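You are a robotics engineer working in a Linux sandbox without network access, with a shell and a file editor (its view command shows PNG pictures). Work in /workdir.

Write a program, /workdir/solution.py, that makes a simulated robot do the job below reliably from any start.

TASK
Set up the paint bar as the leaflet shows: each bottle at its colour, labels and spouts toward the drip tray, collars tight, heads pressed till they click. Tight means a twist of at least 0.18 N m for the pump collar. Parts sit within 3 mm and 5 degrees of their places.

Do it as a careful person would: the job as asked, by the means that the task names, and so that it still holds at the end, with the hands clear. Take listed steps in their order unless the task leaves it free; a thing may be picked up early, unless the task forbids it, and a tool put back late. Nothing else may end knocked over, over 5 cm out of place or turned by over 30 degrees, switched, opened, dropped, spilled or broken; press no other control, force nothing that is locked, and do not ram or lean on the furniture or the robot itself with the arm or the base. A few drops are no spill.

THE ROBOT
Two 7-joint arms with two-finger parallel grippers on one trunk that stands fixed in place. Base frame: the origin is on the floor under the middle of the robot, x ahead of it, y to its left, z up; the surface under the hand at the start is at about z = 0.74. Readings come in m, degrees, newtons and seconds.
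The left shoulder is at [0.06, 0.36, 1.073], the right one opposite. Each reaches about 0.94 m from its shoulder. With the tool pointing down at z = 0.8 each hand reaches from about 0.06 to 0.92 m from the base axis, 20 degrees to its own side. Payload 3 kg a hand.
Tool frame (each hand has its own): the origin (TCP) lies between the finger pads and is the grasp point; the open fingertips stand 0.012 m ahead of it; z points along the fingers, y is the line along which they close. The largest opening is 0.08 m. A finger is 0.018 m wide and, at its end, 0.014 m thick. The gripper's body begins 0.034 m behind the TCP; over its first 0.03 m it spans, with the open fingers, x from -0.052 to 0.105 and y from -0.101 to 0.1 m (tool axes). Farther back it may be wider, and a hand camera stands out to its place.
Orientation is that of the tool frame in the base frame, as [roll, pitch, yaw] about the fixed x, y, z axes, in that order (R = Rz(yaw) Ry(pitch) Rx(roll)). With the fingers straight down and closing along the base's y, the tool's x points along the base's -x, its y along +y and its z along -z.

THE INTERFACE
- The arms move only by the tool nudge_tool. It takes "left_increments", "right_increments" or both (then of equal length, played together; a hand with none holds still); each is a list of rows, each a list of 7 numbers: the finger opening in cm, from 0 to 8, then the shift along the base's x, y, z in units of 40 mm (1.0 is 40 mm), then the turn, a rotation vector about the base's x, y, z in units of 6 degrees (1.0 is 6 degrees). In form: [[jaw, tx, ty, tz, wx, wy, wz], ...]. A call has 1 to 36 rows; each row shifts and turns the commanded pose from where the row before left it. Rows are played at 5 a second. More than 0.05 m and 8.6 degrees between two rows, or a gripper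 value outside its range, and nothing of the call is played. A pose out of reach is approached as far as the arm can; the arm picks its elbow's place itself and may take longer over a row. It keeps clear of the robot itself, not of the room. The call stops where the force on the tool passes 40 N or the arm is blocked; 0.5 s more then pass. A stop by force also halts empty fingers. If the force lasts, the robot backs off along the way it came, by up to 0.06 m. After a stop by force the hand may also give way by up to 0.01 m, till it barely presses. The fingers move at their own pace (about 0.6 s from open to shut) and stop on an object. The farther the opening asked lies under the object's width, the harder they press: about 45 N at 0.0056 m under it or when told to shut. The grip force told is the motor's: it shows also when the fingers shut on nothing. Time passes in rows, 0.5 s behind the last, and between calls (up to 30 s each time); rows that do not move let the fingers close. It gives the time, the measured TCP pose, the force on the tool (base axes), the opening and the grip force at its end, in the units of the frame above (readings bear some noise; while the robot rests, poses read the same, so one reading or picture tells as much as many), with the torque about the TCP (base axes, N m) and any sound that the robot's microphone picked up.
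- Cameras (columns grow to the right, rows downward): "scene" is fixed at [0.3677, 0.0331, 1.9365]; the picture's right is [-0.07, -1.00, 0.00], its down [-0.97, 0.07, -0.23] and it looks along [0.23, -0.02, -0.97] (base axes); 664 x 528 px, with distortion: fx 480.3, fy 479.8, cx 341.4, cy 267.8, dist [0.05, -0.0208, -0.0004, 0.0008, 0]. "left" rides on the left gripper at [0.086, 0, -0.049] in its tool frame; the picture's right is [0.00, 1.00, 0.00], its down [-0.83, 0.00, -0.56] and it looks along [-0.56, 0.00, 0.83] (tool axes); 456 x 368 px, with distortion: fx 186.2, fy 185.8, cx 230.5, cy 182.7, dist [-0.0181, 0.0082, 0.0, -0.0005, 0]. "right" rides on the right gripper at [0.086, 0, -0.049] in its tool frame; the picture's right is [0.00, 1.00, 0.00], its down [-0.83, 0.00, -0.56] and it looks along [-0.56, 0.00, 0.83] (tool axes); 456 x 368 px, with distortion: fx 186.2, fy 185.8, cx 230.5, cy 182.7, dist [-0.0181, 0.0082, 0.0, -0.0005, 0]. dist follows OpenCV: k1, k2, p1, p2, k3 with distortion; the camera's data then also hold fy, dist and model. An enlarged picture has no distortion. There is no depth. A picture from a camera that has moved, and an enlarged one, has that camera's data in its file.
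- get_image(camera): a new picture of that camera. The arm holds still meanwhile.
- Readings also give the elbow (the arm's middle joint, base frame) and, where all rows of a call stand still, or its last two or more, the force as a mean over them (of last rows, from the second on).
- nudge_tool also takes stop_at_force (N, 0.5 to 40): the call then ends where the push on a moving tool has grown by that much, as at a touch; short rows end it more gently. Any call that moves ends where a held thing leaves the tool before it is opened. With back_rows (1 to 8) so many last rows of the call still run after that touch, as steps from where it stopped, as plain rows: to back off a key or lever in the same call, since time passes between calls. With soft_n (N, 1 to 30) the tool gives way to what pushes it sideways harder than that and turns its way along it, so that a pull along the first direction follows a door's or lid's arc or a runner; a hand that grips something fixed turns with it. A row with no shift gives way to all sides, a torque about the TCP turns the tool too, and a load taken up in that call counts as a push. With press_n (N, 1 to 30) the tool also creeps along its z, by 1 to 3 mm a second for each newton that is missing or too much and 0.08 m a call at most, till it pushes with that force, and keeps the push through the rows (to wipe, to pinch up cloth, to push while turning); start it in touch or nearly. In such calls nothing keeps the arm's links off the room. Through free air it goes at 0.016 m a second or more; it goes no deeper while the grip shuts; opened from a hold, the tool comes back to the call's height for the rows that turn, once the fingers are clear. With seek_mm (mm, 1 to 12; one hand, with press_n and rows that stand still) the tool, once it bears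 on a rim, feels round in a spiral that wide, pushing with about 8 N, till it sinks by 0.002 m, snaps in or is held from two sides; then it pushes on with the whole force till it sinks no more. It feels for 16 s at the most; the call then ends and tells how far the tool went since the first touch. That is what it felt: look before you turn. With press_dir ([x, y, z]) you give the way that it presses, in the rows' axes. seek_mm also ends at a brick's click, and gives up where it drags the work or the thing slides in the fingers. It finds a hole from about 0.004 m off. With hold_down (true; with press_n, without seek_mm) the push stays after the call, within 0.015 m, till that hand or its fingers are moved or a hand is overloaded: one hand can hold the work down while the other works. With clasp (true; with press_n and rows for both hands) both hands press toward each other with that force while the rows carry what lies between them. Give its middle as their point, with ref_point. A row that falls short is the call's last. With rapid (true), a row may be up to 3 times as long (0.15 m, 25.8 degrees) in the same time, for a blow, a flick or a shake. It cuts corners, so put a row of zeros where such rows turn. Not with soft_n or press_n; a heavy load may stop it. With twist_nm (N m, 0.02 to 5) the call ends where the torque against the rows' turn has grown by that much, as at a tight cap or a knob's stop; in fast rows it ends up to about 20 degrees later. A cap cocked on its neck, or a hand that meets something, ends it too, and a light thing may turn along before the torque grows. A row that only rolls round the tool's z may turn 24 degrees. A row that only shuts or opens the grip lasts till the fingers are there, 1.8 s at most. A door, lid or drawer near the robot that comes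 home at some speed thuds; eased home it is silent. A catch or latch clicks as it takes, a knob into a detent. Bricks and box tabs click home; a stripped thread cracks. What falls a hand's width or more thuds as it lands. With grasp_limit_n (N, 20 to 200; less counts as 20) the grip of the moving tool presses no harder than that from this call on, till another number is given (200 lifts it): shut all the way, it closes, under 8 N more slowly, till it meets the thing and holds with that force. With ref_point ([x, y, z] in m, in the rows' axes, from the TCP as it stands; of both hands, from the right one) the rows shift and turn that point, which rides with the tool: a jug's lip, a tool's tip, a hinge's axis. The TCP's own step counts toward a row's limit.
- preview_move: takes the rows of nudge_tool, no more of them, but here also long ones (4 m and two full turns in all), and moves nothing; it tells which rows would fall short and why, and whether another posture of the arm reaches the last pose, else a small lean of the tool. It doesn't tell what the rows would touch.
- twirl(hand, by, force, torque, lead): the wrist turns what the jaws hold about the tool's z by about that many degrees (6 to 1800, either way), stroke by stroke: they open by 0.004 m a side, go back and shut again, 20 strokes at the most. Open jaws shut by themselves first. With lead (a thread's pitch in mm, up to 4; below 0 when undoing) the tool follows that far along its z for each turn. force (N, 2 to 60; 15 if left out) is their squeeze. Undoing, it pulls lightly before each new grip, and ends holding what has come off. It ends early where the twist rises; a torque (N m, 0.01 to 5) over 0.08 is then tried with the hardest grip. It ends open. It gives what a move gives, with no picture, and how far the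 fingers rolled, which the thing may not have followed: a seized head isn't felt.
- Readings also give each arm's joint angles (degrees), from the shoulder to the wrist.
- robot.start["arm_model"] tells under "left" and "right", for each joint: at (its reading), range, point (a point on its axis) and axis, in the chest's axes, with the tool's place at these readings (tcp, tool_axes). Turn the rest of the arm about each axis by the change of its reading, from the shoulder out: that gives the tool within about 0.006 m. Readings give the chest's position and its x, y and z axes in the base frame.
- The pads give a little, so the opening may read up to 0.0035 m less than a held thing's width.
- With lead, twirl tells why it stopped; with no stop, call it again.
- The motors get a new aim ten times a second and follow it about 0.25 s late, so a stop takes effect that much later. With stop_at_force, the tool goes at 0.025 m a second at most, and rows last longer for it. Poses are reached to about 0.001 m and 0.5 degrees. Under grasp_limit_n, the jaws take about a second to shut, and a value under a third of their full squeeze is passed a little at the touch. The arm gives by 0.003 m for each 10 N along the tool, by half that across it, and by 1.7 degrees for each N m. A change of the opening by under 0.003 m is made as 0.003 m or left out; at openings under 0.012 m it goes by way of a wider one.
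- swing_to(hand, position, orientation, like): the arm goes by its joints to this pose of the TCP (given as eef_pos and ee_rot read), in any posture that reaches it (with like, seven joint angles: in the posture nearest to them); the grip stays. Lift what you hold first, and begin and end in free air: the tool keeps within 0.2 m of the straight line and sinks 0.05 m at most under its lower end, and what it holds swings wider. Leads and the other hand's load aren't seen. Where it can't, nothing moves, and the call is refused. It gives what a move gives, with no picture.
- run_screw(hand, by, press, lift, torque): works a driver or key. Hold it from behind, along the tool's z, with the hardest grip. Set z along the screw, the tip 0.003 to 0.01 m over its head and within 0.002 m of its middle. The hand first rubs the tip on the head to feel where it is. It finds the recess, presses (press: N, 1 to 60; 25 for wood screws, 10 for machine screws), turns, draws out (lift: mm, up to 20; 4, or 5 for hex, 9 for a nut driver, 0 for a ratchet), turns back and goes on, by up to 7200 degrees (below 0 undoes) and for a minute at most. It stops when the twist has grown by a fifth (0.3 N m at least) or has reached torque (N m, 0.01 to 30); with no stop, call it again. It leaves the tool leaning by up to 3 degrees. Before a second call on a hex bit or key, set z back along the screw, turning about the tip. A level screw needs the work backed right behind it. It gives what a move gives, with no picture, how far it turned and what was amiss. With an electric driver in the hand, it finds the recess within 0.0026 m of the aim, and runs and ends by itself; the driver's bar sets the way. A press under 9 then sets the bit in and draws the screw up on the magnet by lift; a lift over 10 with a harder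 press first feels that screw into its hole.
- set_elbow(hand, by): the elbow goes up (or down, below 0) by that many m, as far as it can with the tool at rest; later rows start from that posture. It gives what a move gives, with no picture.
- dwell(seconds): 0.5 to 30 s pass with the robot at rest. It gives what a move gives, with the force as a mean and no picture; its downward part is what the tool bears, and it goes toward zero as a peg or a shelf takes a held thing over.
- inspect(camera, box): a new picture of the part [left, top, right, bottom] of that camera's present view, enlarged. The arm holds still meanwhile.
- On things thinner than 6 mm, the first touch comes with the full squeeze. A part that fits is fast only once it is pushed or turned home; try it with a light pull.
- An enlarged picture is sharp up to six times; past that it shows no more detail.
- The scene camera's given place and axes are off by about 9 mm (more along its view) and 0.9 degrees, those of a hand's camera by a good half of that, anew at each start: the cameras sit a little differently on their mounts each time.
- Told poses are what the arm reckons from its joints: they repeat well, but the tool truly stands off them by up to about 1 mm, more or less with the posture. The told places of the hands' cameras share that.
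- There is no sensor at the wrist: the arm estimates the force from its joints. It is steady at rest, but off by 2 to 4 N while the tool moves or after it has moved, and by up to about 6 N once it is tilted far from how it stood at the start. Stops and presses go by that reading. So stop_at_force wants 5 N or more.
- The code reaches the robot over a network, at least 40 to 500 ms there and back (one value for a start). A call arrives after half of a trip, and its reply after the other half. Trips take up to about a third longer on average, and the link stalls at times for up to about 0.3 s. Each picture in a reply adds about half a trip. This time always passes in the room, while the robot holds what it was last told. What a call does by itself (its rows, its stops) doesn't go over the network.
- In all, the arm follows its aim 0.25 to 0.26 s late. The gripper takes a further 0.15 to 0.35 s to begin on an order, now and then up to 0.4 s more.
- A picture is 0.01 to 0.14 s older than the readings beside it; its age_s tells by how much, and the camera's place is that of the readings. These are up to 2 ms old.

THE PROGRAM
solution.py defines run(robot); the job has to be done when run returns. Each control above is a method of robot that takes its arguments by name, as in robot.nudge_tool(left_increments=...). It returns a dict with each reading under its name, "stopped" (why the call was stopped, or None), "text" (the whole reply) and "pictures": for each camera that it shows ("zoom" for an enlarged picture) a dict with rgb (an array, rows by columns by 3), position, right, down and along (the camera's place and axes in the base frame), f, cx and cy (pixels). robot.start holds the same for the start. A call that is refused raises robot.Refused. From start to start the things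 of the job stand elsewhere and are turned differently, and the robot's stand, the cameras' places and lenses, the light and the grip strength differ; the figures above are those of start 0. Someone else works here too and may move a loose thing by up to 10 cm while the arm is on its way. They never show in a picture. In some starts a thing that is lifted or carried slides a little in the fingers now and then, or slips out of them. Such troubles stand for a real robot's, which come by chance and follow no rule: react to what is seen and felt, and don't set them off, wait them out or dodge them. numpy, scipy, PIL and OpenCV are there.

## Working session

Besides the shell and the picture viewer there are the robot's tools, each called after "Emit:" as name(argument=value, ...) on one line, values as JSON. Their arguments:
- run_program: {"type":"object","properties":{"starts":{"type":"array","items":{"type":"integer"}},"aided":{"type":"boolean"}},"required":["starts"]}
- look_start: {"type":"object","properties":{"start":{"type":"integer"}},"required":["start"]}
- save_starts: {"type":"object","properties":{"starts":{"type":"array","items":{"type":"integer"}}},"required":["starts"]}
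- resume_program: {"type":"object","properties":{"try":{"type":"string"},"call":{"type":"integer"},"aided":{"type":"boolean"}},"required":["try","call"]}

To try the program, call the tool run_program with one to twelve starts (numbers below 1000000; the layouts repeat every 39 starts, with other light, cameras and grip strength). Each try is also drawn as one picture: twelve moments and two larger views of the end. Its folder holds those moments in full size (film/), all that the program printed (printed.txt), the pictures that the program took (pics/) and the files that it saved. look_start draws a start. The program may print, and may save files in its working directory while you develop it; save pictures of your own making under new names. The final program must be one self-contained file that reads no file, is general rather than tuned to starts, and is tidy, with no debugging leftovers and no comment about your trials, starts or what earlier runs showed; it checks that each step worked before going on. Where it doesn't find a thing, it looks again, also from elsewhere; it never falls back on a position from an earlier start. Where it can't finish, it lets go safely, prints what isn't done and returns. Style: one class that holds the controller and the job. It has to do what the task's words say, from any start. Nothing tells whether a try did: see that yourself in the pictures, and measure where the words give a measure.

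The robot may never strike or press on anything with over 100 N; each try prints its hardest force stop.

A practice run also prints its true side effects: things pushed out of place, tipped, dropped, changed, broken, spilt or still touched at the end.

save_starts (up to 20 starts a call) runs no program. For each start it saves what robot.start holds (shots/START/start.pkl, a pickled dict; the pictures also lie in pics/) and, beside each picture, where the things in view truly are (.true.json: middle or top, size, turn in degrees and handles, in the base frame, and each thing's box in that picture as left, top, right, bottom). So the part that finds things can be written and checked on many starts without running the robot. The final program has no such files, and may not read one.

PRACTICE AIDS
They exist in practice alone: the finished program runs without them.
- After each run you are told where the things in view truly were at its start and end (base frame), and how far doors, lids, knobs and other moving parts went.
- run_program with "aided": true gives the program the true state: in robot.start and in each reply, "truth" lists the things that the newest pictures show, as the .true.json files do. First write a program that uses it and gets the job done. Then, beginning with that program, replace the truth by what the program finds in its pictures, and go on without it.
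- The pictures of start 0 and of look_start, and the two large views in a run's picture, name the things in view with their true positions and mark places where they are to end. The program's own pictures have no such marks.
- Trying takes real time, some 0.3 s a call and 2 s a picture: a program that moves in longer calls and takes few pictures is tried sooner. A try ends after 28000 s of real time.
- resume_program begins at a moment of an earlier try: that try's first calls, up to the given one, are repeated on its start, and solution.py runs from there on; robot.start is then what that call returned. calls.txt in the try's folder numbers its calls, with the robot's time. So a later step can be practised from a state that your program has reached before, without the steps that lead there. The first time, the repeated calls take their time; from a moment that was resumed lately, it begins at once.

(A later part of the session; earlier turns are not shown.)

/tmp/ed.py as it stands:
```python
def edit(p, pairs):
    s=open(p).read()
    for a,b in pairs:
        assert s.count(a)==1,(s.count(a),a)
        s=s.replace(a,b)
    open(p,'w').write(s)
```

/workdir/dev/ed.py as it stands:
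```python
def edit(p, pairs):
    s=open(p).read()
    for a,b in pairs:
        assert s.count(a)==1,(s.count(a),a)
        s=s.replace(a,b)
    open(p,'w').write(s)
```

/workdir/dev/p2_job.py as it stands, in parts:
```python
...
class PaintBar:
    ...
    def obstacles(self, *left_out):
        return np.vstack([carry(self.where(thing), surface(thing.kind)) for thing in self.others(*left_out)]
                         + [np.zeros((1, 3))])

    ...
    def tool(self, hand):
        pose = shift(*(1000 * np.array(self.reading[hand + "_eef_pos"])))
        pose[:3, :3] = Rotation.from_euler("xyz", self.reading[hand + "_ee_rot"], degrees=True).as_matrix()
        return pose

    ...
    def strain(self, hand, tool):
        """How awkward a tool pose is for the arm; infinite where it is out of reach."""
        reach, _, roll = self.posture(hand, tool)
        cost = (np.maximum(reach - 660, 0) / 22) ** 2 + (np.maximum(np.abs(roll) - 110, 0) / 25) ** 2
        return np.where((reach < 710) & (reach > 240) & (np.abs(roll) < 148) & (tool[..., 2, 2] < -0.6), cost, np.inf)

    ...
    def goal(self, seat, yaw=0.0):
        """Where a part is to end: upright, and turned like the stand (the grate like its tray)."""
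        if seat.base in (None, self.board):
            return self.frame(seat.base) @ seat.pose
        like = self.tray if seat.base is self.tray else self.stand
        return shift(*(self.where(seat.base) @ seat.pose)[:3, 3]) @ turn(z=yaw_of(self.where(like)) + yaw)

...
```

```bash
cd /workdir; sed -n 861,1290p dev/p2_job.py
```

```text
        if not grip.least < self.width(hand) < grip.width + 2.5:
            raise RuntimeError(f"the fingers missed the {thing.name}")
        self.rebase(thing, hand)
        thing.width, thing.as_taken = min(self.width(hand), grip.least + 4), thing.pose

    def take(self, thing, plan):
        """Looks once more from above the grip, far enough ahead to see a tray's end, and takes the thing."""
        target = self.where(thing) @ plan.grip.pose
        up = unit(UP - target[:3, 1] * target[2, 1])
        clear = carry(self.where(thing), surface(thing.kind))[:, 2].max() - target[2, 3] + 18
        ahead = 36 * unit(target[:3, 0] * (1, 1, 0)) if thing.kind == "tray" else 0
        self.travel(plan.hand, shift(*((clear + 25) * up + ahead)) @ target, opening=plan.grip.opening)
        thing.lost = True
        if not self.still_there(plan.hand, thing):
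            raise RuntimeError(f"the {thing.name} has moved")
        base, pose = thing.base, thing.pose
        thing.misses.append(target)
        self.close_on(thing, plan, clear * up)
        thing.misses.pop()
        thing.origin, thing.lost = make_seat(base, pose, entry=self.lift_for(thing) - 20), False

    def draw_out(self, hand):
        """Draws a held thing out from under whatever overhangs it."""
        def bumps(step):
            aside = shift(*step) @ start
            way = self.route(hand, start, aside, 8) + self.route(hand, aside, shift(z=64) @ aside, 8)
            cost = np.linalg.norm(step) / 50 + self.strain(hand, aside)
            return cost + (self.room_along(hand, way) < 2).sum() if cost < 20 else np.inf

        start = shift(z=7) @ self.tool(hand)
        if bumps(0 * UP) > self.strain(hand, start):
            step = min([0 * UP, *np.vstack([ring(far, 0, 12)[0][0] for far in (20, 45, 80)])], key=bumps)
            if self.lower(hand, start) or self.lower(hand, shift(*step) @ start, 5, 10):
                print("the way out isn't free")

    def meet(self, thing, first, second):
        """Brings the hand that holds the thing and the hand that is to take it face to face."""
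        giving, taking = first.grip.pose[:3, 2], second.grip.pose[:3, 2]
        facing = np.eye(4)
        facing[:3, :3] = Rotation.align_vectors([-HANDS[first.hand] * Y, -UP],
                                                [giving - taking, giving + taking - 0.05 * first.grip.pose[:3, 0]],
                                                [100, 1])[0].as_matrix()
        for pitch in (-20, 15, -50, 45):
            pose = shift(520, 0, TABLE + 370) @ turn(y=pitch) @ facing
            goals = {first.hand: pose @ first.grip.pose, second.hand: pose @ second.grip.pose @ shift(z=-70)}
            if all(self.swing(hand, shift(y=130 * HANDS[hand]) @ goal) for hand, goal in goals.items()):
                for hand, goal in goals.items():
                    self.move(hand, goal, 25)
                return
        raise RuntimeError("the hands can't meet")

    def pass_over(self, thing, first, second):
        """Passes a pinched thing to the other hand, which takes it in its usual grip."""
        taker = second.hand
        for hand in HANDS:
            self.park(hand)
        self.set_jaws(taker, second.grip.opening)
        try:
            self.meet(thing, first, second)
            shots = []
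            for stage in APPROACH[:2]:
                self.move(taker, self.where(thing) @ second.grip.pose @ stage, 15)
                shots.append(self.shoot(taker, [thing], 16))
            expected, sightings = self.where(thing), []
            for drop, way in [(0, UP), *itertools.product((8, 16, 24), (-UP, self.tool(first.hand)[:3, 2]))]:
                self.set_where(thing, shift(*(drop * way)) @ expected)
                sightings.append((self.fit(thing, shots, 8) * (1 - drop / 200), thing.pose))
            match, thing.pose = max(sightings, key=lambda sighting: sighting[0])
            if not match:
                raise RuntimeError(f"the {thing.name} can't be made out in the other hand")
            tool = self.where(thing) @ second.grip.pose
            self.move(taker, tool @ shift(z=-45), 10)
            self.close_on(thing, second, -30 * tool[:3, 2])
            thing.origin = None
        finally:
            for hand in sorted(HANDS, key=lambda hand: self.held(hand) is not None):
                if self.held(hand) is None:
                    self.set_jaws(hand, min(80, self.width(hand) + 16))
                    self.move(hand, self.tool(hand) @ shift(z=-70), 10)
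                self.move(hand, shift(y=90 * HANDS[hand]) @ self.tool(hand), 25)
                self.swing(hand, PARKING[hand])
                self.park(hand)

    def check_hold(self, hand, thing, shot):
        """Measures how the thing lies between the fingers, in which it may have slid down or turned."""
        views, pose, tool = self.views(thing, [shot]), self.where(thing), self.tool(hand)
        level, windows = shift(*tool[:3, 3]) @ turn(z=heading_of(tool)), (8, 6, 4, 3, 2, 2)
        depth = carry(pose, surface(thing.kind))[:, 2].max() - lowest(tool, gripper_solids(0))
        spins, play = ((0, -4, 4, -8, 8), 2) if thing.kind in ("bottle", "head") else ((0,), 0.7)
        best = fit_edges(thing.kind, pose, views, (0.7, 0.5, 0.5, 1, 1, 0.7), windows, frame=tool)
        nod, tips = (3, (-6, 6, -12, 12)) if thing.kind in ("grate", "collar", "head") else (1, ())
        for pitches in ((0,), tips):
            for drop, pitch, spin in itertools.product(np.arange(0, min(depth - 1, 28), 3), pitches, spins):
                guess = shift(z=-drop) @ level @ turn(y=pitch) @ inverse(level) @ pose @ turn(z=spin)
                found = fit_edges(thing.kind, guess, views, (0.7, 0.5, 2, 1, nod, play), windows, frame=level)
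                found.share -= 0.04 + (drop + abs(pitch) + abs(spin)) / 120
                best = max(best, found, key=lambda found: found.share)
            if best.share > 0.72:
                break
        if best.share < 0.35:
            raise RuntimeError(f"the {thing.name} has shifted in the fingers")
        self.set_where(thing, best.pose)

    def put(self, thing, seat, hand, yaw=0.0):
        """Carries the thing over its seat, looks at both, and lowers it until it rests."""
        def tool_for(height):
            return shift(z=height) @ self.goal(seat, yaw) @ inverse(thing.pose)

        self.clicked = False
        for attempt in range(4):
            if attempt and seat.base:
                self.locate(hand, self.root(seat.base))
                self.locate(hand, seat.base)
            self.travel(hand, tool_for(seat.entry + 20))
            self.check_hold(hand, thing, self.shoot(hand, [thing], 12))
            if seat.base and not self.still_there(hand, self.root(seat.base)):
                continue
            if seat.base and seat.base.base:
                self.still_there(hand, seat.base)
            self.settle(hand, tool_for(seat.entry + 4))
            if thing.kind == "head" and seat.base:
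                arrived = self.slip_on(hand, tool_for(seat.entry), 20 if seat is thing.seat else 8)
            else:
                arrived = self.sink(hand, thing, seat, tool_for(seat.rest))
            if arrived:
                return self.rebase(thing, seat.base)
            self.move(hand, tool_for(seat.entry + 20), 8)
        raise RuntimeError(f"the {thing.name} doesn't go into its place")

    def sink(self, hand, thing, seat, goal):
        """Lowers the thing until it touches, rubbing it off a rim of the stand if need be.  True if it is in."""
        def touches():
            near = shift(z=3) @ goal
            return (self.tool(hand)[2, 3] > near[2, 3] and self.lower(hand, near)) or self.lower(hand, bottom, 1.5)

        def caught():
            return self.tool(hand)[2, 3] - goal[2, 3] > seat.leeway

        bottom = shift(z=-8 - max(0, (self.tool(hand) @ thing.as_taken - self.where(thing))[2, 3])) @ goal
        touched = touches()
        if touched and seat.base is self.stand and (thing is self.tray or caught()):
            here = shift(z=-3) @ self.where(thing)
            poses = [here @ shift(x, y) @ turn(z=yaw) for x, y, yaw in [(0, 0, 0), *RUBS[thing.kind], (0, 0, 0)]]
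            self.drive(hand, [pose @ inverse(thing.pose) for pose in poses for _ in range(2)])
            self.move(hand, shift(z=2) @ self.tool(hand), 3)
            touched = touches()
        return touched and not caught()

    def slip_on(self, hand, entry, force):
        """Tries spots round the stem until the head sinks onto it, and presses it on.  True if it is on."""
        for offset in PECKS:
            self.settle(hand, shift(*offset) @ shift(z=4) @ entry)
            self.lower(hand, shift(*offset) @ shift(z=-6) @ entry, 1.5)
            if not self.press(hand, 8):
                return False
            if self.tool(hand)[2, 3] < entry[2, 3] - 3.2:
                return self.press(hand, force)
            self.move(hand, shift(z=9) @ self.tool(hand), 5)
        return False

    def press(self, hand, force):
        """Presses straight down until it clicks or pushes with that force.  False if it meets nothing."""
        floor = self.tool(hand)[2, 3] - 18
        for _ in range(24):
            if self.clicked or self.reading[hand + "_wrist_force"][2] > force:
                return True
            if self.tool(hand)[2, 3] < floor:
                break
            if not self.drive(hand, [shift(z=-2) @ self.tool(hand)]):
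                return True
        return False

    def release(self, hand, opening):
        self.set_jaws(hand, opening)
        self.rise(hand, 50)

    def bring(self, thing, seat, hand):
        """Takes the thing, with the help of the other hand if it lies badly, and leaves it on its seat."""
        plan = first = self.plan(thing, seat, [hand]) or self.plan(thing, seat)
        if plan is None:
            first, plan = self.plan_pass(thing, seat)
        if first is None:
            raise RuntimeError(f"there is no way to take the {thing.name}")
        if plan and plan.hand != hand:
            self.locate(plan.hand, seat.base)
        if first.hand != hand:
            self.locate(first.hand, thing)
        self.use(first.hand)
        self.take(thing, first)
        if thing.origin.base is None and thing.fell:
            self.draw_out(first.hand)
        self.rise(first.hand, self.lift_for(thing), 6)
        if plan is None:
            thing.origin = None
            raise RuntimeError(f"the {thing.name} must first be laid down where there is more room")
        if first is not plan:
            self.pass_over(thing, first, plan)
        self.put(thing, seat, plan.hand, plan.yaw)
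        thing.fast, thing.twists = thing.kind == "head" and self.clicked, []
        self.release(plan.hand, plan.grip.opening)
        return plan.hand

    def turn_head(self, hand, head):
        """Turns a head that is on its stem until its spout points at the tray."""
        plan = self.plan(head, head.seat, [hand])
        if plan is None:
            raise RuntimeError("there is no way to turn the head")
        self.take(head, plan)
        angle = wrap(yaw_of(self.goal(head.seat)) - yaw_of(self.where(head)))
        turns = [spun(self.where(head), step) for step in np.linspace(0, angle, 2 + int(abs(angle) / 4))]
        head.origin = None
        self.drive(hand, [pose @ inverse(head.pose) for pose in turns])
        self.rebase(head, head.seat.base)
        self.release(hand, plan.grip.opening)

    def upright_hand(self, hand, point):
        """This hand if it can stand straight above the point, else the other."""
        def reaches(hand):
            return np.isfinite(self.strain(hand, aimed(point, self.posture(hand, aimed(point, 0))[1])))

        return hand if reaches(hand) else max(HANDS, key=reaches)

    def press_home(self, hand, head):
        """Presses on the head's cap with the shut fingers until it clicks."""
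        point = self.where(head)[:3, 3] + 50 * UP
        hand = self.upright_hand(hand, point)
        start = aimed(point, self.posture(hand, aimed(point, 0))[1])
        self.use(hand)
        self.travel(hand, shift(z=8) @ start, opening=0)
        self.settle(hand, start)
        self.clicked = False
        self.lower(hand, shift(z=-22) @ start, 2)
        self.press(hand, 36)
        head.fast = self.clicked
        self.rise(hand, 60)

    def tighten(self, hand, collar):
        """Screws the collar down stroke by stroke, until the twist has risen and stays up.

        The squeeze is limited, so that the fingers slip on a tight collar and spare its thread.
        """
        self.rebase(collar, collar.seat.base)
        centre, twists = self.where(collar.base)[:3, 3] + 11 * UP, collar.twists
        middle = self.posture(hand, aimed(centre, 0))[1]
        for _ in range(6):
            to_go = PITCH * max(0, THREAD - 24 * len(twists)) / 360
            start = aimed(centre + to_go * UP, middle + 144)
            self.travel(hand, shift(z=30) @ start, opening=48)
            self.settle(hand, shift(z=20) @ start)
            self.move(hand, start, 5)
            self.settle(hand, start)
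            self.set_jaws(hand, 0, squeeze=35)
            if abs(self.width(hand) - 34) > 3:
                raise RuntimeError("the collar isn't between the fingers")
            for angle in range(24, 289, 24):
                if not self.move(hand, shift(z=-min(to_go, PITCH * angle / 360)) @ start @ turn(z=angle), 5):
                    raise RuntimeError("the hand was stopped while turning the collar")
                twists.append(self.reading[hand + "_ft_torque"][2])
                collar.fast = 24 * len(twists) > THREAD + 60 and np.mean(twists[-4:]) - np.median(twists[:30]) > TIGHT
                if collar.fast:
                    self.drive(hand, [self.tool(hand) @ turn(z=-3)])
                    return self.release(hand, 48)
            self.set_jaws(hand, 48)
        raise RuntimeError("the collar doesn't get tight")

    def sits(self, thing):
        """Whether the thing was last seen where it is to end."""
        miss = difference(self.where(thing), self.goal(thing.seat))
        play = 3.5 if thing.fast else 2.5
        return (np.linalg.norm(miss[:2]) < play and abs(miss[2]) < 2 and tilt_of(self.where(thing)) < 3
                and (thing.seat.turns == ALL_ROUND or min(self.turned(thing, yaw) for yaw in thing.seat.turns) < 3.5))

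    def check_seat(self, hand, thing):
        pose, front = self.where(thing), yaw_of(self.where(self.stand)) + 90
        self.set_where(thing, shift(*(self.goal(thing.seat) - pose)[:3, 3]) @ pose)
        wishes = {"liked": front, "slant": 35} if thing.kind == "bottle" else {"slant": 26}
        seen = self.measure(hand, thing, 4, **wishes)
        if not (seen and (thing.kind != "bottle" or self.find_label(hand, thing)) and self.sits(thing)):
            raise RuntimeError(f"the {thing.name} doesn't sit right")

    def install(self, thing):
        """Brings the thing from wherever it is to its seat, makes it fast and checks it."""
        seat = thing.seat
        if thing.lost:
            self.hunt(thing)
        self.place_stand()
        plan = self.plan(thing, seat)
        hand = plan.hand if plan else self.nearest_hand(thing)
        if thing.base is not seat.base:
            self.locate(hand, seat.base)
        thing.lost = not (self.measure(hand, thing) or self.measure(hand, thing, 16, slant=32))
        if thing.lost:
            raise RuntimeError(f"the {thing.name} isn't where it was")
        oriented = thing.kind != "bottle" or self.find_label(hand, thing)
        fastened, miss = thing.kind in ("collar", "head"), difference(self.where(thing), self.goal(seat))
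        if oriented and self.sits(thing) and (thing.fast or not fastened):
            return self.rebase(thing, seat.base)
        if not (fastened and np.linalg.norm(miss[:2]) < 6 and -4 < miss[2] < seat.rest + 4):
            hand = self.bring(thing, seat, hand)
        elif thing.kind == "head" and self.turned(thing, 0) > 2.5:
            self.turn_head(hand, thing)
        if thing.kind == "collar":
            self.tighten(hand, thing)
        elif thing.kind == "head" and not thing.fast:
            self.press_home(hand, thing)
        self.check_seat(hand, thing)

    def set_down(self, hand, thing):
        """Puts a held thing back where it came from, or else lowers it onto a free spot of the table."""
        try:
            if thing.origin:
                return self.put(thing, thing.origin, hand)
        except RuntimeError as trouble:
            print(trouble)
        if self.held(hand):
            obstacles, tool = self.obstacles(), self.tool(hand)
            height = tool[2, 3] + TABLE - self.underside(hand, tool)
            goals = [shift(x, y, height) @ turn(z=yaw) @ shift(*-tool[:3, 3]) @ tool for x, y, yaw
                     in itertools.product(range(420, 741, 40), range(-480, 481, 40), (0, 90, -90, 180))]
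            goal = min(goals, key=lambda goal: 8 * self.strain(hand, goal) + np.linalg.norm(goal[:2, 3] - tool[:2, 3]) / 40
                       - min(170, np.linalg.norm(obstacles[:, :2] - goal[:2, 3], axis=1).min()))
            self.travel(hand, shift(z=25) @ goal)
            self.lower(hand, shift(z=-4) @ goal)
            self.rebase(thing, None)
            thing.lost = thing.fell = True

    def let_go(self):
        """Leaves both hands empty and clear."""
        for hand in HANDS:
            thing = self.held(hand)
            if thing:
                self.set_down(hand, thing)
            if thing or self.underside(hand, self.tool(hand)) < self.safe_height() - 10:
                self.release(hand, min(80, max(self.openings[hand], self.width(hand) + 14)))

    def persist(self, step, *arguments):
        """Does a step; after a mishap it lets go and begins the step again.  False if it never works."""
        for _ in range(7):
            try:
                self.let_go()
                step(*arguments)
                return True
            except (RuntimeError, self.robot.Refused) as trouble:
                print(trouble)
        return False

    # ------------------------------------------------------------------------ the job

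    def look_round(self):
        """Finds everything, and how the cameras sit on the hands."""
        shots = self.survey(refine=False)
        for hand in HANDS:
            close = self.calibrate(hand)
        self.assign_seats(self.read_strips(close))
        self.refine(shots)

    def shift_stand(self, plan, place, lift):
        hand = plan.hand
        self.locate(hand, self.stand)
        self.take(self.stand, plan)
        goal = place @ inverse(self.stand.pose)
        try:
            if lift:
                self.rise(hand, lift, 3)
                self.travel(hand, shift(z=lift) @ goal, height=TABLE + lift)
            else:
                self.move(hand, goal, 8)
        finally:
            if lift and self.held(hand):
                self.lower(hand, shift(z=TABLE - 1 - self.where(self.stand)[2, 3]) @ self.tool(hand), 2, 14)
            self.rebase(self.stand, None)
            self.stand.pose[2, 3] = TABLE
        self.release(hand, plan.grip.opening)
        self.locate(hand, self.stand)

    def drag_stand(self, place):
        """Pulls a stand that can't be taken by its middle toward the place.  False if there is no way."""
        def left_to_go(step):
            return np.linalg.norm((start - place)[:2, 3] + step)

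        start, grips = self.where(self.stand), make_grips("stand", DRAG_GRIPS)
        for step in sorted(itertools.product(range(-180, 181, 20), repeat=2), key=left_to_go):
            way = [shift(*np.multiply(step, part)) @ start for part in np.linspace(0.2, 1, 5)]
            if left_to_go(step) < left_to_go((0, 0)) and min(self.stand_gaps(way)) > 12:
                plan = self.plan(self.stand, make_seat(None, way[-1]), grips=grips)
                if plan:
                    self.shift_stand(plan, way[-1], 0)
                    return True
        return False

    def place_stand(self):
        """Brings the stand to where both arms can work on it, unless it is there."""
        if np.linalg.norm((self.stand.pose - self.stand_place)[:2, 3]) < 20:
            return
        for _ in range(4):
            options = [(self.trouble_at(self.stand.pose), None, None)]
            for effort, place in self.stand_places():
                plan = self.plan(self.stand, make_seat(None, place))
                options.append((self.trouble_at(place) + effort + 6 + (plan.cost if plan else 25), place, plan))
            _, place, plan = min(options, key=lambda option: option[0])
            if plan:
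                self.shift_stand(plan, place, 12)
                for hand in HANDS:
                    self.calibrate(hand)
            if plan or place is None or not self.drag_stand(place):
                break
        self.stand_place = self.stand.pose

    def withdraw(self):
        for hand in HANDS:
            self.park(hand)

    def run(self):
        """Each step's parts get a second turn: one may have been in another's way, and heads turn easily."""
        if self.persist(self.look_round):
            for parts in self.steps:
                for thing in parts * 2:
                    if not thing.done or thing.kind == "head":
                        thing.done = self.persist(self.install, thing)
                if not all(thing.done for thing in parts):
                    break
        self.persist(self.withdraw)
        undone = [thing.name for thing in self.parts if not thing.done]
        print("Not in place: " + ", ".join(undone) if undone else "The paint bar is set up.")


def run(robot):
    PaintBar(robot).run()
```

```bash
cd /workdir; cat dev/p3_dev.py; cat dev/e5.py; cat dev/build.sh; cat dev/drops.py
```

```text
# ======== development only ========
import time as _time, pickle as _pickle, traceback as _tb, os as _os
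np.set_printoptions(suppress=True, precision=1, linewidth=220)
_OUT = open('out.txt', 'w'); _S = SimpleNamespace(all=[], states={}, truth=[], n=0, t=0, depth=0, calls=0, job=None, fits=[], shots={})
def _log(*a): print(f'{_S.calls:3d} {_S.t:5.0f} ' + ' ' * _S.depth, *a, file=_OUT, flush=True)
_OFF = dict(stand=(0,0,21),tray=(0,0,8),grate=(0,0,12.5),bottle=(0,0,56),barrel=(0,0,-22.5),collar=(0,0,8.5),head=(0,-25,14),board=(0,0,48),leaflet=(0,0,133))
def _vs(kind, pose):
    c = carry(pose, _OFF[kind]); ts = [t for t in _S.truth if (kind in t['name'] if kind != 'stand' else t['name'].endswith('stand'))]
    if not ts: return ''
    t = min(ts, key=lambda t: np.linalg.norm(np.array(t['centre']) * 1000 - c))
    sym = dict(tray=180, grate=180, bottle=90).get(kind, 360)
    y = '' if kind in ('barrel', 'collar') else f" dyaw {(yaw_of(pose) - t['yaw'] + sym / 2) % sym - sym / 2:.1f}"
    return f"err {c - np.array(t['centre']) * 1000}{y} tilt {tilt_of(pose):.1f}/{t['tilt']}"
class _Robot:
    def __init__(s, r): s.r = r; s.start = r.start; s.Refused = r.Refused
    def __getattr__(s, name):
        def call(**k):
            _S.calls += 1; r = getattr(s.r, name)(**k); _S.t = r.get('t', _S.t)
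            for t in r.get('truth') or []:
                _S.truth = [o for o in _S.truth if not (o['name'] == t['name'] and (not o['name'].startswith('pump') or np.linalg.norm(np.subtract(o['centre'], t['centre'])) < .02))] + [t]
            _S.all.append(dict(call=_S.calls, name=name, args=k, truth=r.get('truth'), **{kk: v for kk, v in r.items() if kk not in ('pictures', 'truth', 'args', 'name')}))
            heard = [x for x in r['text'].split('\n') if x.startswith('heard')]
            if name == 'nudge_tool':
                h = 'left' if 'left_increments' in k else 'right'
                if r['stopped'] or heard or 'twist_nm' in k or 'stop_at_force' in k or _S.loud:
                    _log('  .', h, len(k[h + '_increments']), np.array(r[h + '_eef_pos']) * 1000, 'F', r[h + '_wrist_force'], 'T', r[h + '_ft_torque'], 'w', r[h + '_width'], (r['stopped'] or '')[:90], heard or '')
            elif name in ('swing_to',) or heard: _log('  .', name, heard)
            if name in ('set_elbow', 'swing_to') and abs(r[k['hand'] + '_joint angles'][2]) > 45: _log('  . joints', r[k['hand'] + '_joint angles'])
            if 'out of reach' in r['text'] and name == 'nudge_tool': _log('  . SHORT', [x for x in r['text'].split('\n') if 'out of reach' in x][0][:200])
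            return r
        return call
_S.loud = _S.quiet = False
_fit_edges = fit_edges
def fit_edges(kind, pose, views, *a, **k):
    res = _fit_edges(kind, pose, views, *a, **k); p, m, q = res.pose, res.mount, res.share
    if _S.quiet: return res
    _S.n += 1
    _log(f'  fit#{_S.n} {kind} n{len(views)} q {q:.2f}/{res.weakest:.2f} at {p[:3, 3]} {yaw_of(p):.1f} step {difference(p, pose)}', _vs(kind, p), *([f'mount {difference(m, np.eye(4)).round(2).tolist()}'] if np.abs(m - np.eye(4)).max() > .01 else []))
    ims = []
    _S.fits.append(dict(n=_S.n, kind=kind, prior=pose, result=p, q=q, args=(a, k), truth=[t for t in _S.truth if kind in t['name']], views=[(shot.call, cam, [(pp, next((n for n in SOLIDS if SOLIDS[n] is ss), ss)) for pp, ss in bl]) for shot, cam, bl in views]))
    for shot, cam, bl in views[-3:]:
        im = np.clip(shot.image, 0, 255).astype(np.uint8)[..., ::-1].copy(); im[shot.free < .5] //= 2
        e = edge_samples(kind, p, shot, cam @ m, bl)
        if len(e.pixels):
            g, ok = nearest_edges(shot, e, 2)
            for u, kk in zip(e.pixels, ok & (abs(g) < np.maximum(1.2, .4 * e.scale))): cv2.circle(im, tuple((u * 8).round().astype(int).tolist()), 8, (0, 255, 0) if kk else (0, 0, 255), -1, cv2.LINE_AA, 3)
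        ims.append(cv2.resize(im, (456, 368)))
    cv2.imwrite(f'fit{_S.n:03d}.jpg', np.hstack(ims), [1, 88])
    return res
def _short(v):
    if isinstance(v, SimpleNamespace):
        if hasattr(v, 'grip'): return f'plan({v.hand} cost {v.cost:.1f} at {v.grip.pose[:3, 3]} head {heading_of(v.grip.pose):.0f} lean {180 - tilt_of(v.grip.pose):.0f} yaw {v.yaw})'
        return getattr(v, 'name', '') + str(getattr(v, 'number', ''))
    if isinstance(v, np.ndarray) and v.shape == (4, 4): return f'{v[:3, 3]}/{yaw_of(v):.0f}'
    if isinstance(v, list): return f'[{len(v)}]'
    if isinstance(v, tuple): return ' | '.join(map(_short, v))
    return f'{v:.1f}' if isinstance(v, float) else str(v)
def _trace(name, loud=False):
    f = getattr(PaintBar, name)
    def g(self, *a, **k):
        _log(name, *map(_short, a)); _S.depth += 1; was = _S.loud; _S.loud = loud or was
        try: r = f(self, *a, **k)
        except RuntimeError as e:
            if not hasattr(e, 'told'): _log('!!', e); e.told = 1
            raise
        finally: _S.depth -= 1; _S.loud = was
        if r is not None and not isinstance(r, list): _log(' ->', _short(r))
        return r
    setattr(PaintBar, name, g)
for _n in 'survey calibrate install hunt take put check_seat find_label shift_stand drag_stand plan_pass pass_over meet press_home turn_head set_down slip_on'.split():
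    if hasattr(PaintBar, _n): _trace(_n)
_trace('press', True); _trace('tighten')
_tight = PaintBar.tighten
def _tight2(self, hand, c):
    try: _tight(self, hand, c)
    finally: _log('  twists', ' '.join(f'{100 * t:.0f}' for t in c.twists))
PaintBar.tighten = _tight2
_hold = PaintBar.check_hold
def _hold2(self, hand, thing, shot):
    before = self.where(thing); _S.quiet = 1
    try: _hold(self, hand, thing, shot)
    finally: _S.quiet = 0; fit_edges(thing.kind, self.where(thing), self.views(thing, [shot]), [.01] * 6, (2,)); _log('  hold moved', difference(self.where(thing), before))
PaintBar.check_hold = _hold2
_shoot = PaintBar.shoot
def _shoot2(self, *a, **k):
    s = _shoot(self, *a, **k); s.call = _S.calls
    _S.shots[s.call] = dict(hand=s.hand, tool=s.tool, f=s.f, centre=s.centre, camera=self.camera(s), width=self.width(s.hand), truth=list(_S.truth), jpg=cv2.imencode('.jpg', np.clip(s.image + .5, 0, 255).astype(np.uint8), [1, 97, cv2.IMWRITE_JPEG_SAMPLING_FACTOR, cv2.IMWRITE_JPEG_SAMPLING_FACTOR_444])[1], free=cv2.imencode('.png', (s.free * 255).astype(np.uint8))[1])
    return s
PaintBar.shoot = _shoot2
_persist = PaintBar.persist
def _persist2(self, step, *a):
    shots = [t.shots for t in self.things]
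    for t in self.things: t.shots = []
    _S.states[_S.calls] = _pickle.dumps({k: v for k, v in vars(self).items() if k not in ('robot', 'reading', 'lenses')})
    for t, sh in zip(self.things, shots): t.shots = sh
    return _persist(self, step, *a)
PaintBar.persist = _persist2
_STATE = None
def _job(robot):
    if 'arm_model' not in robot.start or not all(h in (robot.start.get('pictures') or {}) for h in HANDS):
        st = dict(robot.start); st['pictures'] = {}
        for h in HANDS: r = robot.get_image(camera=h); st['pictures'][h] = r['pictures'][h]
        st.setdefault('chest position', [0, 0, 1.073]); st.setdefault('arm_model', {h: {'point': [[.06, .36 * HANDS[h], 0]]} for h in HANDS})
        rb = _Robot(robot); rb.start = st
    else: rb = _Robot(robot)
    job = PaintBar(rb)
    if _STATE: vars(job).update(_pickle.loads(_STATE))
    return job
def _main(job): job.run()
def run(robot):
    t0 = _time.time(); job = _job(robot)
    try: _main(job)
    except Exception: _log(_tb.format_exc()); raise
    finally: _pickle.dump((_S.fits, _S.shots), open('fits.pkl', 'wb')); _pickle.dump((_S.all, _S.states), open('all.pkl', 'wb')); _log('end; real', round(_time.time() - t0), 'cpu', round(_time.process_time()))


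# experiment: parts are dropped once, at a natural moment of their first carry
_drive = PaintBar.drive; _left = {}; _take5 = PaintBar.take
def _take6(self, thing, plan):
    _take5(self, thing, plan)
    if thing.number in _S.victims:
        _S.victims.remove(thing.number)
        _left[thing.number] = int(_S.rng.integers(*((14, 42) if thing.kind == 'barrel' else (7, 26))))
PaintBar.take = _take6
def _drive2(self, hand, poses, opening=None, rest=1, **guard):
    load = self.held(hand)
    if load is None or load.number not in _left or guard or opening is not None: return _drive(self, hand, poses, opening, rest, **guard)
    n = _left[load.number]
    if n >= len(poses) and len(poses) > 20 or n >= len(poses) and len(poses) in range(10, 17): n = len(poses) - 4
    if n >= len(poses): _left[load.number] = n - len(poses); return _drive(self, hand, poses, opening, rest, **guard)
    del _left[load.number]
    poses = (poses + [poses[-1]] * 4)[:n + 4]; poses = poses[-34:] if False else poses
    steps = [difference(p, b) for b, p in zip([self.tool(hand)] + poses, poses)]
    wide = min(8, self.width(hand) / 10 + 1.4)
    rows = [[0 if i < n - 1 else wide] + (s / (40, 40, 40, 6, 6, 6)).tolist() for i, s in enumerate(steps)] + [[wide] + [0] * 6] * 3
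    _log('DROP', load.name, 'row', n)
    for first in range(0, len(rows), 36): self.reading = self.robot.nudge_tool(**{hand + '_increments': rows[first:first + 36]})
    return _drive(self, hand, [], 0, 5)
PaintBar.drive = _drive2
def _main(job):
    rng = _S.rng = np.random.default_rng(int(1e4 * abs(job.reading['left_eef_pos'][0])) + SEED)
    pick = lambda ts, k: [ts[i].number for i in rng.permutation(len(ts))[:k]]
    _S.victims = pick(job.bottles, 1) + pick(job.barrels, 2) + pick(job.collars, 1) + pick(job.heads, 2) + pick([job.tray, job.grate], int(rng.random() < .5))
    if job.persist(job.look_round):
        for parts in job.steps:
            for thing in parts * 2:
                base = thing.seat.base
                ready = (base is job.stand or base.done) and (thing.kind != 'head' or job.collars[thing.number - job.heads[0].number].done)
                if ready and not thing.done:
                    thing.done = job.persist(job.install, thing)
    job.persist(job.withdraw)
    _log('!! undone', [t.name + str(t.number) for t in job.parts if not t.done])
SEED = 1
#!/bin/bash
cd /workdir; if [ "$1" = final ]; then cat dev/p1_vision.py dev/p2_job.py > solution.py; else cat dev/p1_vision.py dev/p2_job.py dev/p3_dev.py > solution.py; fi; python3 -m py_compile solution.py && wc -l solution.py
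import sys,re,glob,itertools
for d in sorted(glob.glob(f'/workdir/runs/{sys.argv[1]}_start*'), key=lambda d:int(d.split('start')[1])):
    L=open(d+'/out.txt').read().split('\n'); print('==',d.split('/')[-1]); cur=''; ev=[]
    for l in L:
        if re.search(r'install ',l): cur=' '.join(l.split()[3:5])
        if '!!' in l and 'slipped' not in l: ev.append((l.split()[0],cur,re.sub(r'the (\w+ )?(bottle|barrel|head|collar|tray|grate)','',l.split('!!')[1]).strip()))
        elif 'slipped' in l: ev.append((l.split()[0],cur,'SLIP'))
    out=[]
    for k,g in itertools.groupby(ev,key=lambda e:e[1:]):
        g=list(g); out.append(f'{g[0][0]}:{k[0]} {k[1]}'+(f' x{len(g)}' if len(g)>1 else ''))
    print('  '+' | '.join(out))
```

```bash
cd /workdir; python3 - <<'E'
exec(open('dev/ed.py').read())
edit('dev/p2_job.py', [("""            goal = min(goals, key=lambda goal: 8 * self.strain(hand, goal) + np.linalg.norm(goal[:2, 3] - tool[:2, 3]) / 40
                       - min(170, np.linalg.norm(obstacles[:, :2] - goal[:2, 3], axis=1).min()))
""","""            goal = min(goals, key=lambda goal: 8 * self.strain(hand, goal) + np.linalg.norm((goal - tool)[:2, 3]) / 40
                       - min(170, np.linalg.norm(obstacles[:, :2] - goal[:2, 3], axis=1).min()))
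""")])
E
awk 'length>120{print FILENAME": "FNR}' dev/p1_vision.py dev/p2_job.py
cp dev/p1_vision.py dev/v5_p1_vision.py; cp dev/p2_job.py dev/v5_p2_job.py
cat dev/p1_vision.py dev/p2_job.py dev/p3_dev.py dev/e5.py > solution.py; python3 -m py_compile solution.py
```

```text
(no output)
```

Emit:
run_program(starts=[6,13,17,44,8,4], aided=true)

```text
start 6: the program ran to its end; ended at 4321 s after 2150 calls; force stops 0; side effects: none; picture: runs/032_start6/film.png
truly, at the start (base frame, m): paint bar stand middle [0.753, 0.008, 0.761], turned -180.0 degrees; square yellow paint bottle middle [0.614, 0.184, 0.796], turned 58.0 degrees; pump barrel middle [0.806, -0.13, 0.813], turned -83.0 degrees; square blue paint bottle middle [0.61, 0.371, 0.796], turned -116.0 degrees; pump barrel middle [0.815, -0.199, 0.813], turned -83.0 degrees; square green paint bottle middle [0.766, 0.198, 0.796], turned -146.0 degrees; pump barrel middle [0.824, -0.269, 0.813], turned -83.0 degrees; drip tray middle [0.766, 0.42, 0.748], turned -89.0 degrees; steel grate middle [0.478, 0.519, 0.752], turned 20.0 degrees; pump collar middle [0.617, -0.135, 0.754], turned 19.0 degrees; pump head middle [0.702, -0.143, 0.774], turned -83.0 degrees; pump collar middle [0.543, -0.249, 0.748], turned -167.0 degrees; pump head middle [0.711, -0.212, 0.774], turned -83.0 degrees; pump collar middle [0.646, -0.406, 0.748], turned 32.0 degrees; pump head middle [0.719, -0.282, 0.774], turned -83.0 degrees; drying board middle [0.723, -0.211, 0.788], turned -83.0 degrees
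truly, at the end (base frame, m): paint bar stand middle [0.5, 0.0, 0.761], turned -150.0 degrees; square yellow paint bottle middle [0.581, 0.008, 0.808], turned -150.0 degrees; pump barrel middle [0.581, 0.009, 0.841], turned 126.0 degrees; square blue paint bottle middle [0.453, -0.066, 0.808], turned -149.0 degrees; pump barrel middle [0.815, -0.2, 0.813], turned -83.0 degrees; square green paint bottle middle [0.447, 0.091, 0.776], turned -14.0 degrees; pump barrel middle [0.453, -0.066, 0.841], turned -60.0 degrees; drip tray middle [0.481, 0.03, 0.758], turned -150.0 degrees; steel grate middle [0.481, 0.031, 0.766], turned 30.0 degrees; pump collar middle [0.581, 0.008, 0.86], turned -151.0 degrees; pump head middle [0.569, 0.03, 0.905], turned -150.0 degrees; pump collar middle [0.453, -0.066, 0.86], turned -24.0 degrees; pump head middle [0.711, -0.213, 0.774], turned -83.0 degrees; pump collar middle [0.646, -0.406, 0.748], turned 32.0 degrees; pump head middle [0.441, -0.044, 0.905], turned -150.0 degrees
the tray has slipped out of the fingers
the green bottle has slipped out of the fingers
the green bottle doesn't sit right
the barrel has slipped out of the fingers
the barrel must first be laid down where there is more room
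the blue bottle can't be found
the blue bottle can't be found
the blue bottle can't be found
the blue bottle can't be found
the blue bottle can't be found
the blue bottle can't be found
the blue bottle can't be found
the blue bottle can't be found
the blue bottle can't be found
the blue bottle can't be found
the blue bottle can't be found
the blue bottle can't be found
the blue bottle can't be found
the blue bottle can't be found
the collar has slipped out of the fingers
the head has slipped out of the fingers

start 13: the program ran to its end; ended at 3400 s after 1622 calls; force stops 0; side effects: none; picture: runs/032_start13/film.png
truly, at the start (base frame, m): paint bar stand middle [0.729, 0.068, 0.761], turned -55.0 degrees; square yellow paint bottle middle [0.468, 0.361, 0.796], turned 107.0 degrees; pump barrel middle [0.809, -0.217, 0.813], turned -97.0 degrees; square blue paint bottle middle [0.575, 0.467, 0.796], turned 151.0 degrees; pump barrel middle [0.8, -0.286, 0.813], turned -97.0 degrees; square green paint bottle middle [0.562, 0.267, 0.796], turned -30.0 degrees; pump barrel middle [0.791, -0.355, 0.813], turned -97.0 degrees; drip tray middle [0.774, 0.346, 0.748], turned -101.0 degrees; steel grate middle [0.669, 0.357, 0.752], turned 77.0 degrees; pump collar middle [0.554, -0.027, 0.748], turned 35.0 degrees; pump head middle [0.705, -0.203, 0.774], turned -97.0 degrees; pump collar middle [0.463, -0.153, 0.748], turned -39.0 degrees; pump head middle [0.696, -0.273, 0.774], turned -97.0 degrees; pump collar middle [0.617, -0.287, 0.754], turned 164.0 degrees; pump head middle [0.687, -0.342, 0.774], turned -97.0 degrees; drying board middle [0.709, -0.274, 0.788], turned -97.0 degrees
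truly, at the end (base frame, m): paint bar stand middle [0.64, 0.06, 0.761], turned -55.0 degrees; square yellow paint bottle middle [0.626, 0.139, 0.808], turned -56.0 degrees; pump barrel middle [0.627, 0.139, 0.841], turned -58.0 degrees; square blue paint bottle middle [0.668, 0.08, 0.808], turned -56.0 degrees; pump barrel middle [0.669, 0.08, 0.841], turned -66.0 degrees; square green paint bottle middle [0.71, 0.019, 0.808], turned -56.0 degrees; pump barrel middle [0.71, 0.019, 0.841], turned -58.0 degrees; drip tray middle [0.612, 0.039, 0.758], turned -55.0 degrees; steel grate middle [0.611, 0.039, 0.766], turned 124.0 degrees; pump collar middle [0.626, 0.139, 0.86], turned -130.0 degrees; pump head middle [0.606, 0.125, 0.905], turned -55.0 degrees; pump collar middle [0.71, 0.019, 0.86], turned 155.0 degrees; pump head middle [0.648, 0.065, 0.905], turned -55.0 degrees; pump collar middle [0.668, 0.08, 0.86], turned 7.0 degrees; pump head middle [0.689, 0.005, 0.905], turned -55.0 degrees
the stand has moved
the yellow bottle has slipped out of the fingers
the blue bottle has slipped out of the fingers
the barrel has slipped out of the fingers
the barrel has slipped out of the fingers
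the barrel has slipped out of the fingers
the collar has slipped out of the fingers
the head has slipped out of the fingers
the head can't be found
the head has slipped out of the fingers

start 17: the program ran to its end; ended at 4006 s after 1667 calls; force stops 0; side effects: none; picture: runs/032_start17/film.png
truly, at the start (base frame, m): paint bar stand middle [0.641, 0.106, 0.761], turned 62.0 degrees; square yellow paint bottle middle [0.466, 0.346, 0.796], turned 10.0 degrees; pump barrel middle [0.792, -0.137, 0.813], turned -86.0 degrees; square blue paint bottle middle [0.611, 0.455, 0.796], turned -3.0 degrees; pump barrel middle [0.797, -0.207, 0.813], turned -86.0 degrees; square green paint bottle middle [0.712, 0.292, 0.796], turned 6.0 degrees; pump barrel middle [0.803, -0.276, 0.813], turned -86.0 degrees; drip tray middle [0.804, 0.383, 0.748], turned -84.0 degrees; steel grate middle [0.696, 0.473, 0.752], turned -80.0 degrees; pump collar middle [0.511, -0.079, 0.748], turned 90.0 degrees; pump head middle [0.687, -0.145, 0.774], turned -86.0 degrees; pump collar middle [0.615, -0.221, 0.754], turned -86.0 degrees; pump head middle [0.692, -0.215, 0.774], turned -86.0 degrees; pump collar middle [0.498, -0.226, 0.748], turned -54.0 degrees; pump head middle [0.698, -0.285, 0.774], turned -86.0 degrees; drying board middle [0.705, -0.214, 0.788], turned -86.0 degrees
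truly, at the end (base frame, m): paint bar stand middle [0.521, 0.119, 0.761], turned 77.0 degrees; square yellow paint bottle middle [0.471, 0.055, 0.808], turned 77.0 degrees; pump barrel middle [0.47, 0.055, 0.841], turned -43.0 degrees; square blue paint bottle middle [0.489, 0.127, 0.808], turned 77.0 degrees; pump barrel middle [0.489, 0.128, 0.841], turned -42.0 degrees; square green paint bottle middle [0.504, 0.198, 0.808], turned 77.0 degrees; pump barrel middle [0.765, -0.193, 0.756], turned -126.0 degrees; drip tray middle [0.555, 0.11, 0.758], turned -103.0 degrees; steel grate middle [0.555, 0.111, 0.766], turned -103.0 degrees; pump collar middle [0.489, 0.127, 0.86], turned -88.0 degrees; pump head middle [0.495, 0.05, 0.905], turned 79.0 degrees; pump collar middle [0.612, -0.224, 0.754], turned -84.0 degrees; pump head middle [0.514, 0.122, 0.905], turned 77.0 degrees; pump collar middle [0.471, 0.055, 0.86], turned 122.0 degrees; pump head middle [0.697, -0.287, 0.773], turned -84.0 degrees
the tray has slipped out of the fingers
the blue bottle has slipped out of the fingers
the blue bottle has slipped out of the fingers
the blue bottle has slipped out of the fingers
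the barrel has slipped out of the fingers
the barrel has slipped out of the fingers
the barrel can't be found
the barrel must first be laid down where there is more room
there is no way to take the barrel
there is no way to take the barrel
there is no way to take the barrel
there is no way to take the barrel
there is no way to take the barrel
there is no way to take the barrel
there is no way to take the barrel
there is no way to take the barrel
there is no way to take the barrel
there is no way to take the barrel
there is no way to take the barrel
the collar has slipped out of the fingers
the head isn't where it was
the head has slipped out of the fingers
the head has slipped out of the fingers

start 44: the program ran to its end; ended at 4954 s after 2137 calls; force stops 0; side effects: none; picture: runs/032_start44/film.png
truly, at the start (base frame, m): paint bar stand middle [0.731, 0.0, 0.761], turned -16.0 degrees; square yellow paint bottle middle [0.599, 0.349, 0.796], turned -115.0 degrees; pump barrel middle [0.833, -0.192, 0.813], turned -82.0 degrees; square blue paint bottle middle [0.458, 0.396, 0.796], turned -7.0 degrees; pump barrel middle [0.843, -0.261, 0.813], turned -82.0 degrees; square green paint bottle middle [0.59, 0.196, 0.796], turned 85.0 degrees; pump barrel middle [0.853, -0.33, 0.813], turned -82.0 degrees; drip tray middle [0.799, 0.299, 0.748], turned -99.0 degrees; steel grate middle [0.693, 0.347, 0.752], turned 103.0 degrees; pump collar middle [0.512, -0.031, 0.748], turned 15.0 degrees; pump head middle [0.729, -0.207, 0.774], turned -82.0 degrees; pump collar middle [0.427, -0.14, 0.748], turned -49.0 degrees; pump head middle [0.739, -0.276, 0.774], turned -82.0 degrees; pump collar middle [0.504, -0.319, 0.748], turned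 91.0 degrees; pump head middle [0.749, -0.345, 0.774], turned -82.0 degrees; drying board middle [0.752, -0.274, 0.788], turned -82.0 degrees
truly, at the end (base frame, m): paint bar stand middle [0.54, 0.081, 0.761], turned -16.0 degrees; square yellow paint bottle middle [0.543, 0.201, 0.78], turned -102.0 degrees; pump barrel middle [0.833, -0.192, 0.813], turned -82.0 degrees; square blue paint bottle middle [0.549, 0.113, 0.808], turned -16.0 degrees; pump barrel middle [0.55, 0.112, 0.841], turned -96.0 degrees; square green paint bottle middle [0.621, 0.092, 0.808], turned -16.0 degrees; pump barrel middle [0.621, 0.093, 0.841], turned -46.0 degrees; drip tray middle [0.529, 0.046, 0.758], turned -16.0 degrees; steel grate middle [0.53, 0.046, 0.766], turned 164.0 degrees; pump collar middle [0.549, 0.113, 0.86], turned -170.0 degrees; pump head middle [0.729, -0.207, 0.774], turned -82.0 degrees; pump collar middle [0.621, 0.092, 0.86], turned 34.0 degrees; pump head middle [0.543, 0.088, 0.906], turned -15.0 degrees; pump collar middle [0.504, -0.319, 0.748], turned 91.0 degrees; pump head middle [0.614, 0.069, 0.906], turned -15.0 degrees
the tray has slipped out of the fingers
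the yellow bottle has slipped out of the fingers
the yellow bottle can't be found
the yellow bottle can't be found
the yellow bottle can't be found
the yellow bottle can't be found
the yellow bottle can't be found
the yellow bottle can't be found
the yellow bottle can't be found
the yellow bottle can't be found
the yellow bottle can't be found
the yellow bottle can't be found
the yellow bottle can't be found
the yellow bottle can't be found
the yellow bottle can't be found
the barrel has slipped out of the fingers
the barrel has slipped out of the fingers
the collar has slipped out of the fingers
the collar has slipped out of the fingers
the head has slipped out of the fingers
there is no way to take the head
there is no way to take the head
there is no way to take the head
there is no way to take the head
there is no way to take the head
there is no way to take the head
the head has slipped out of the fingers

start 8: the program ran to its end; ended at 3126 s after 1465 calls; force stops 0; side effects: none; picture: runs/032_start8/film.png
truly, at the start (base frame, m): paint bar stand middle [0.763, -0.018, 0.761], turned 180.0 degrees; square yellow paint bottle middle [0.629, 0.368, 0.796], turned -39.0 degrees; pump barrel middle [0.878, -0.158, 0.813], turned -70.0 degrees; square blue paint bottle middle [0.436, 0.318, 0.796], turned 133.0 degrees; pump barrel middle [0.902, -0.223, 0.813], turned -70.0 degrees; square green paint bottle middle [0.729, 0.202, 0.796], turned -65.0 degrees; pump barrel middle [0.927, -0.289, 0.813], turned -70.0 degrees; drip tray middle [0.832, 0.326, 0.748], turned -90.0 degrees; steel grate middle [0.759, 0.377, 0.752], turned 84.0 degrees; pump collar middle [0.571, -0.039, 0.748], turned -50.0 degrees; pump head middle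 [0.779, -0.194, 0.774], turned -70.0 degrees; pump collar middle [0.596, -0.131, 0.748], turned 127.0 degrees; pump head middle [0.804, -0.26, 0.774], turned -70.0 degrees; pump collar middle [0.544, -0.334, 0.748], turned 27.0 degrees; pump head middle [0.828, -0.325, 0.774], turned -70.0 degrees; drying board middle [0.816, -0.255, 0.788], turned -70.0 degrees
truly, at the end (base frame, m): paint bar stand middle [0.439, 0.141, 0.761], turned 150.0 degrees; square yellow paint bottle middle [0.487, 0.075, 0.808], turned 150.0 degrees; pump barrel middle [0.487, 0.075, 0.841], turned 22.0 degrees; square blue paint bottle middle [0.423, 0.112, 0.808], turned 150.0 degrees; pump barrel middle [0.423, 0.112, 0.841], turned -31.0 degrees; square green paint bottle middle [0.358, 0.15, 0.808], turned 150.0 degrees; pump barrel middle [0.359, 0.15, 0.841], turned -31.0 degrees; drip tray middle [0.458, 0.171, 0.758], turned 150.0 degrees; steel grate middle [0.458, 0.171, 0.766], turned -31.0 degrees; pump collar middle [0.358, 0.15, 0.86], turned -86.0 degrees; pump head middle [0.5, 0.097, 0.905], turned 150.0 degrees; pump collar middle [0.487, 0.075, 0.86], turned -46.0 degrees; pump head middle [0.436, 0.134, 0.906], turned 150.0 degrees; pump collar middle [0.423, 0.112, 0.86], turned -128.0 degrees; pump head middle [0.372, 0.171, 0.906], turned 149.0 degrees
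the yellow bottle has slipped out of the fingers
the barrel has slipped out of the fingers
the barrel has slipped out of the fingers
the collar has slipped out of the fingers
the head has slipped out of the fingers
the head has slipped out of the fingers

start 4: the program ran to its end; ended at 3045 s after 1498 calls; force stops 0; side effects: none; picture: runs/032_start4/film.png
truly, at the start (base frame, m): paint bar stand middle [0.743, 0.047, 0.761], turned -85.0 degrees; square yellow paint bottle middle [0.63, 0.319, 0.796], turned -5.0 degrees; pump barrel middle [0.812, -0.206, 0.813], turned -97.0 degrees; square blue paint bottle middle [0.515, 0.387, 0.796], turned 37.0 degrees; pump barrel middle [0.803, -0.275, 0.813], turned -97.0 degrees; square green paint bottle middle [0.61, 0.236, 0.796], turned 12.0 degrees; pump barrel middle [0.795, -0.345, 0.813], turned -97.0 degrees; drip tray middle [0.762, 0.332, 0.748], turned -90.0 degrees; steel grate middle [0.568, 0.075, 0.752], turned 125.0 degrees; pump collar middle [0.587, -0.072, 0.748], turned 58.0 degrees; pump head middle [0.707, -0.193, 0.774], turned -97.0 degrees; pump collar middle [0.414, -0.166, 0.748], turned -154.0 degrees; pump head middle [0.699, -0.262, 0.774], turned -97.0 degrees; pump collar middle [0.599, -0.371, 0.753], turned 106.0 degrees; pump head middle [0.69, -0.332, 0.774], turned -97.0 degrees; drying board middle [0.711, -0.264, 0.788], turned -97.0 degrees
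truly, at the end (base frame, m): paint bar stand middle [0.439, 0.041, 0.761], turned -55.0 degrees; square yellow paint bottle middle [0.425, 0.12, 0.808], turned -55.0 degrees; pump barrel middle [0.425, 0.12, 0.841], turned 140.0 degrees; square blue paint bottle middle [0.467, 0.061, 0.808], turned -55.0 degrees; pump barrel middle [0.468, 0.06, 0.841], turned -56.0 degrees; square green paint bottle middle [0.509, -0.001, 0.808], turned -55.0 degrees; pump barrel middle [0.509, -0.001, 0.841], turned -56.0 degrees; drip tray middle [0.41, 0.02, 0.758], turned -55.0 degrees; steel grate middle [0.41, 0.02, 0.766], turned 124.0 degrees; pump collar middle [0.425, 0.12, 0.86], turned -99.0 degrees; pump head middle [0.405, 0.106, 0.905], turned -55.0 degrees; pump collar middle [0.467, 0.061, 0.86], turned -132.0 degrees; pump head middle [0.447, 0.046, 0.905], turned -56.0 degrees; pump collar middle [0.509, -0.001, 0.86], turned -31.0 degrees; pump head middle [0.488, -0.015, 0.905], turned -55.0 degrees
the grate has slipped out of the fingers
the yellow bottle has slipped out of the fingers
the barrel has slipped out of the fingers
the barrel has slipped out of the fingers
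the collar has slipped out of the fingers
the head has slipped out of the fingers
the arm falls short of its goal
the head has slipped out of the fingers
```

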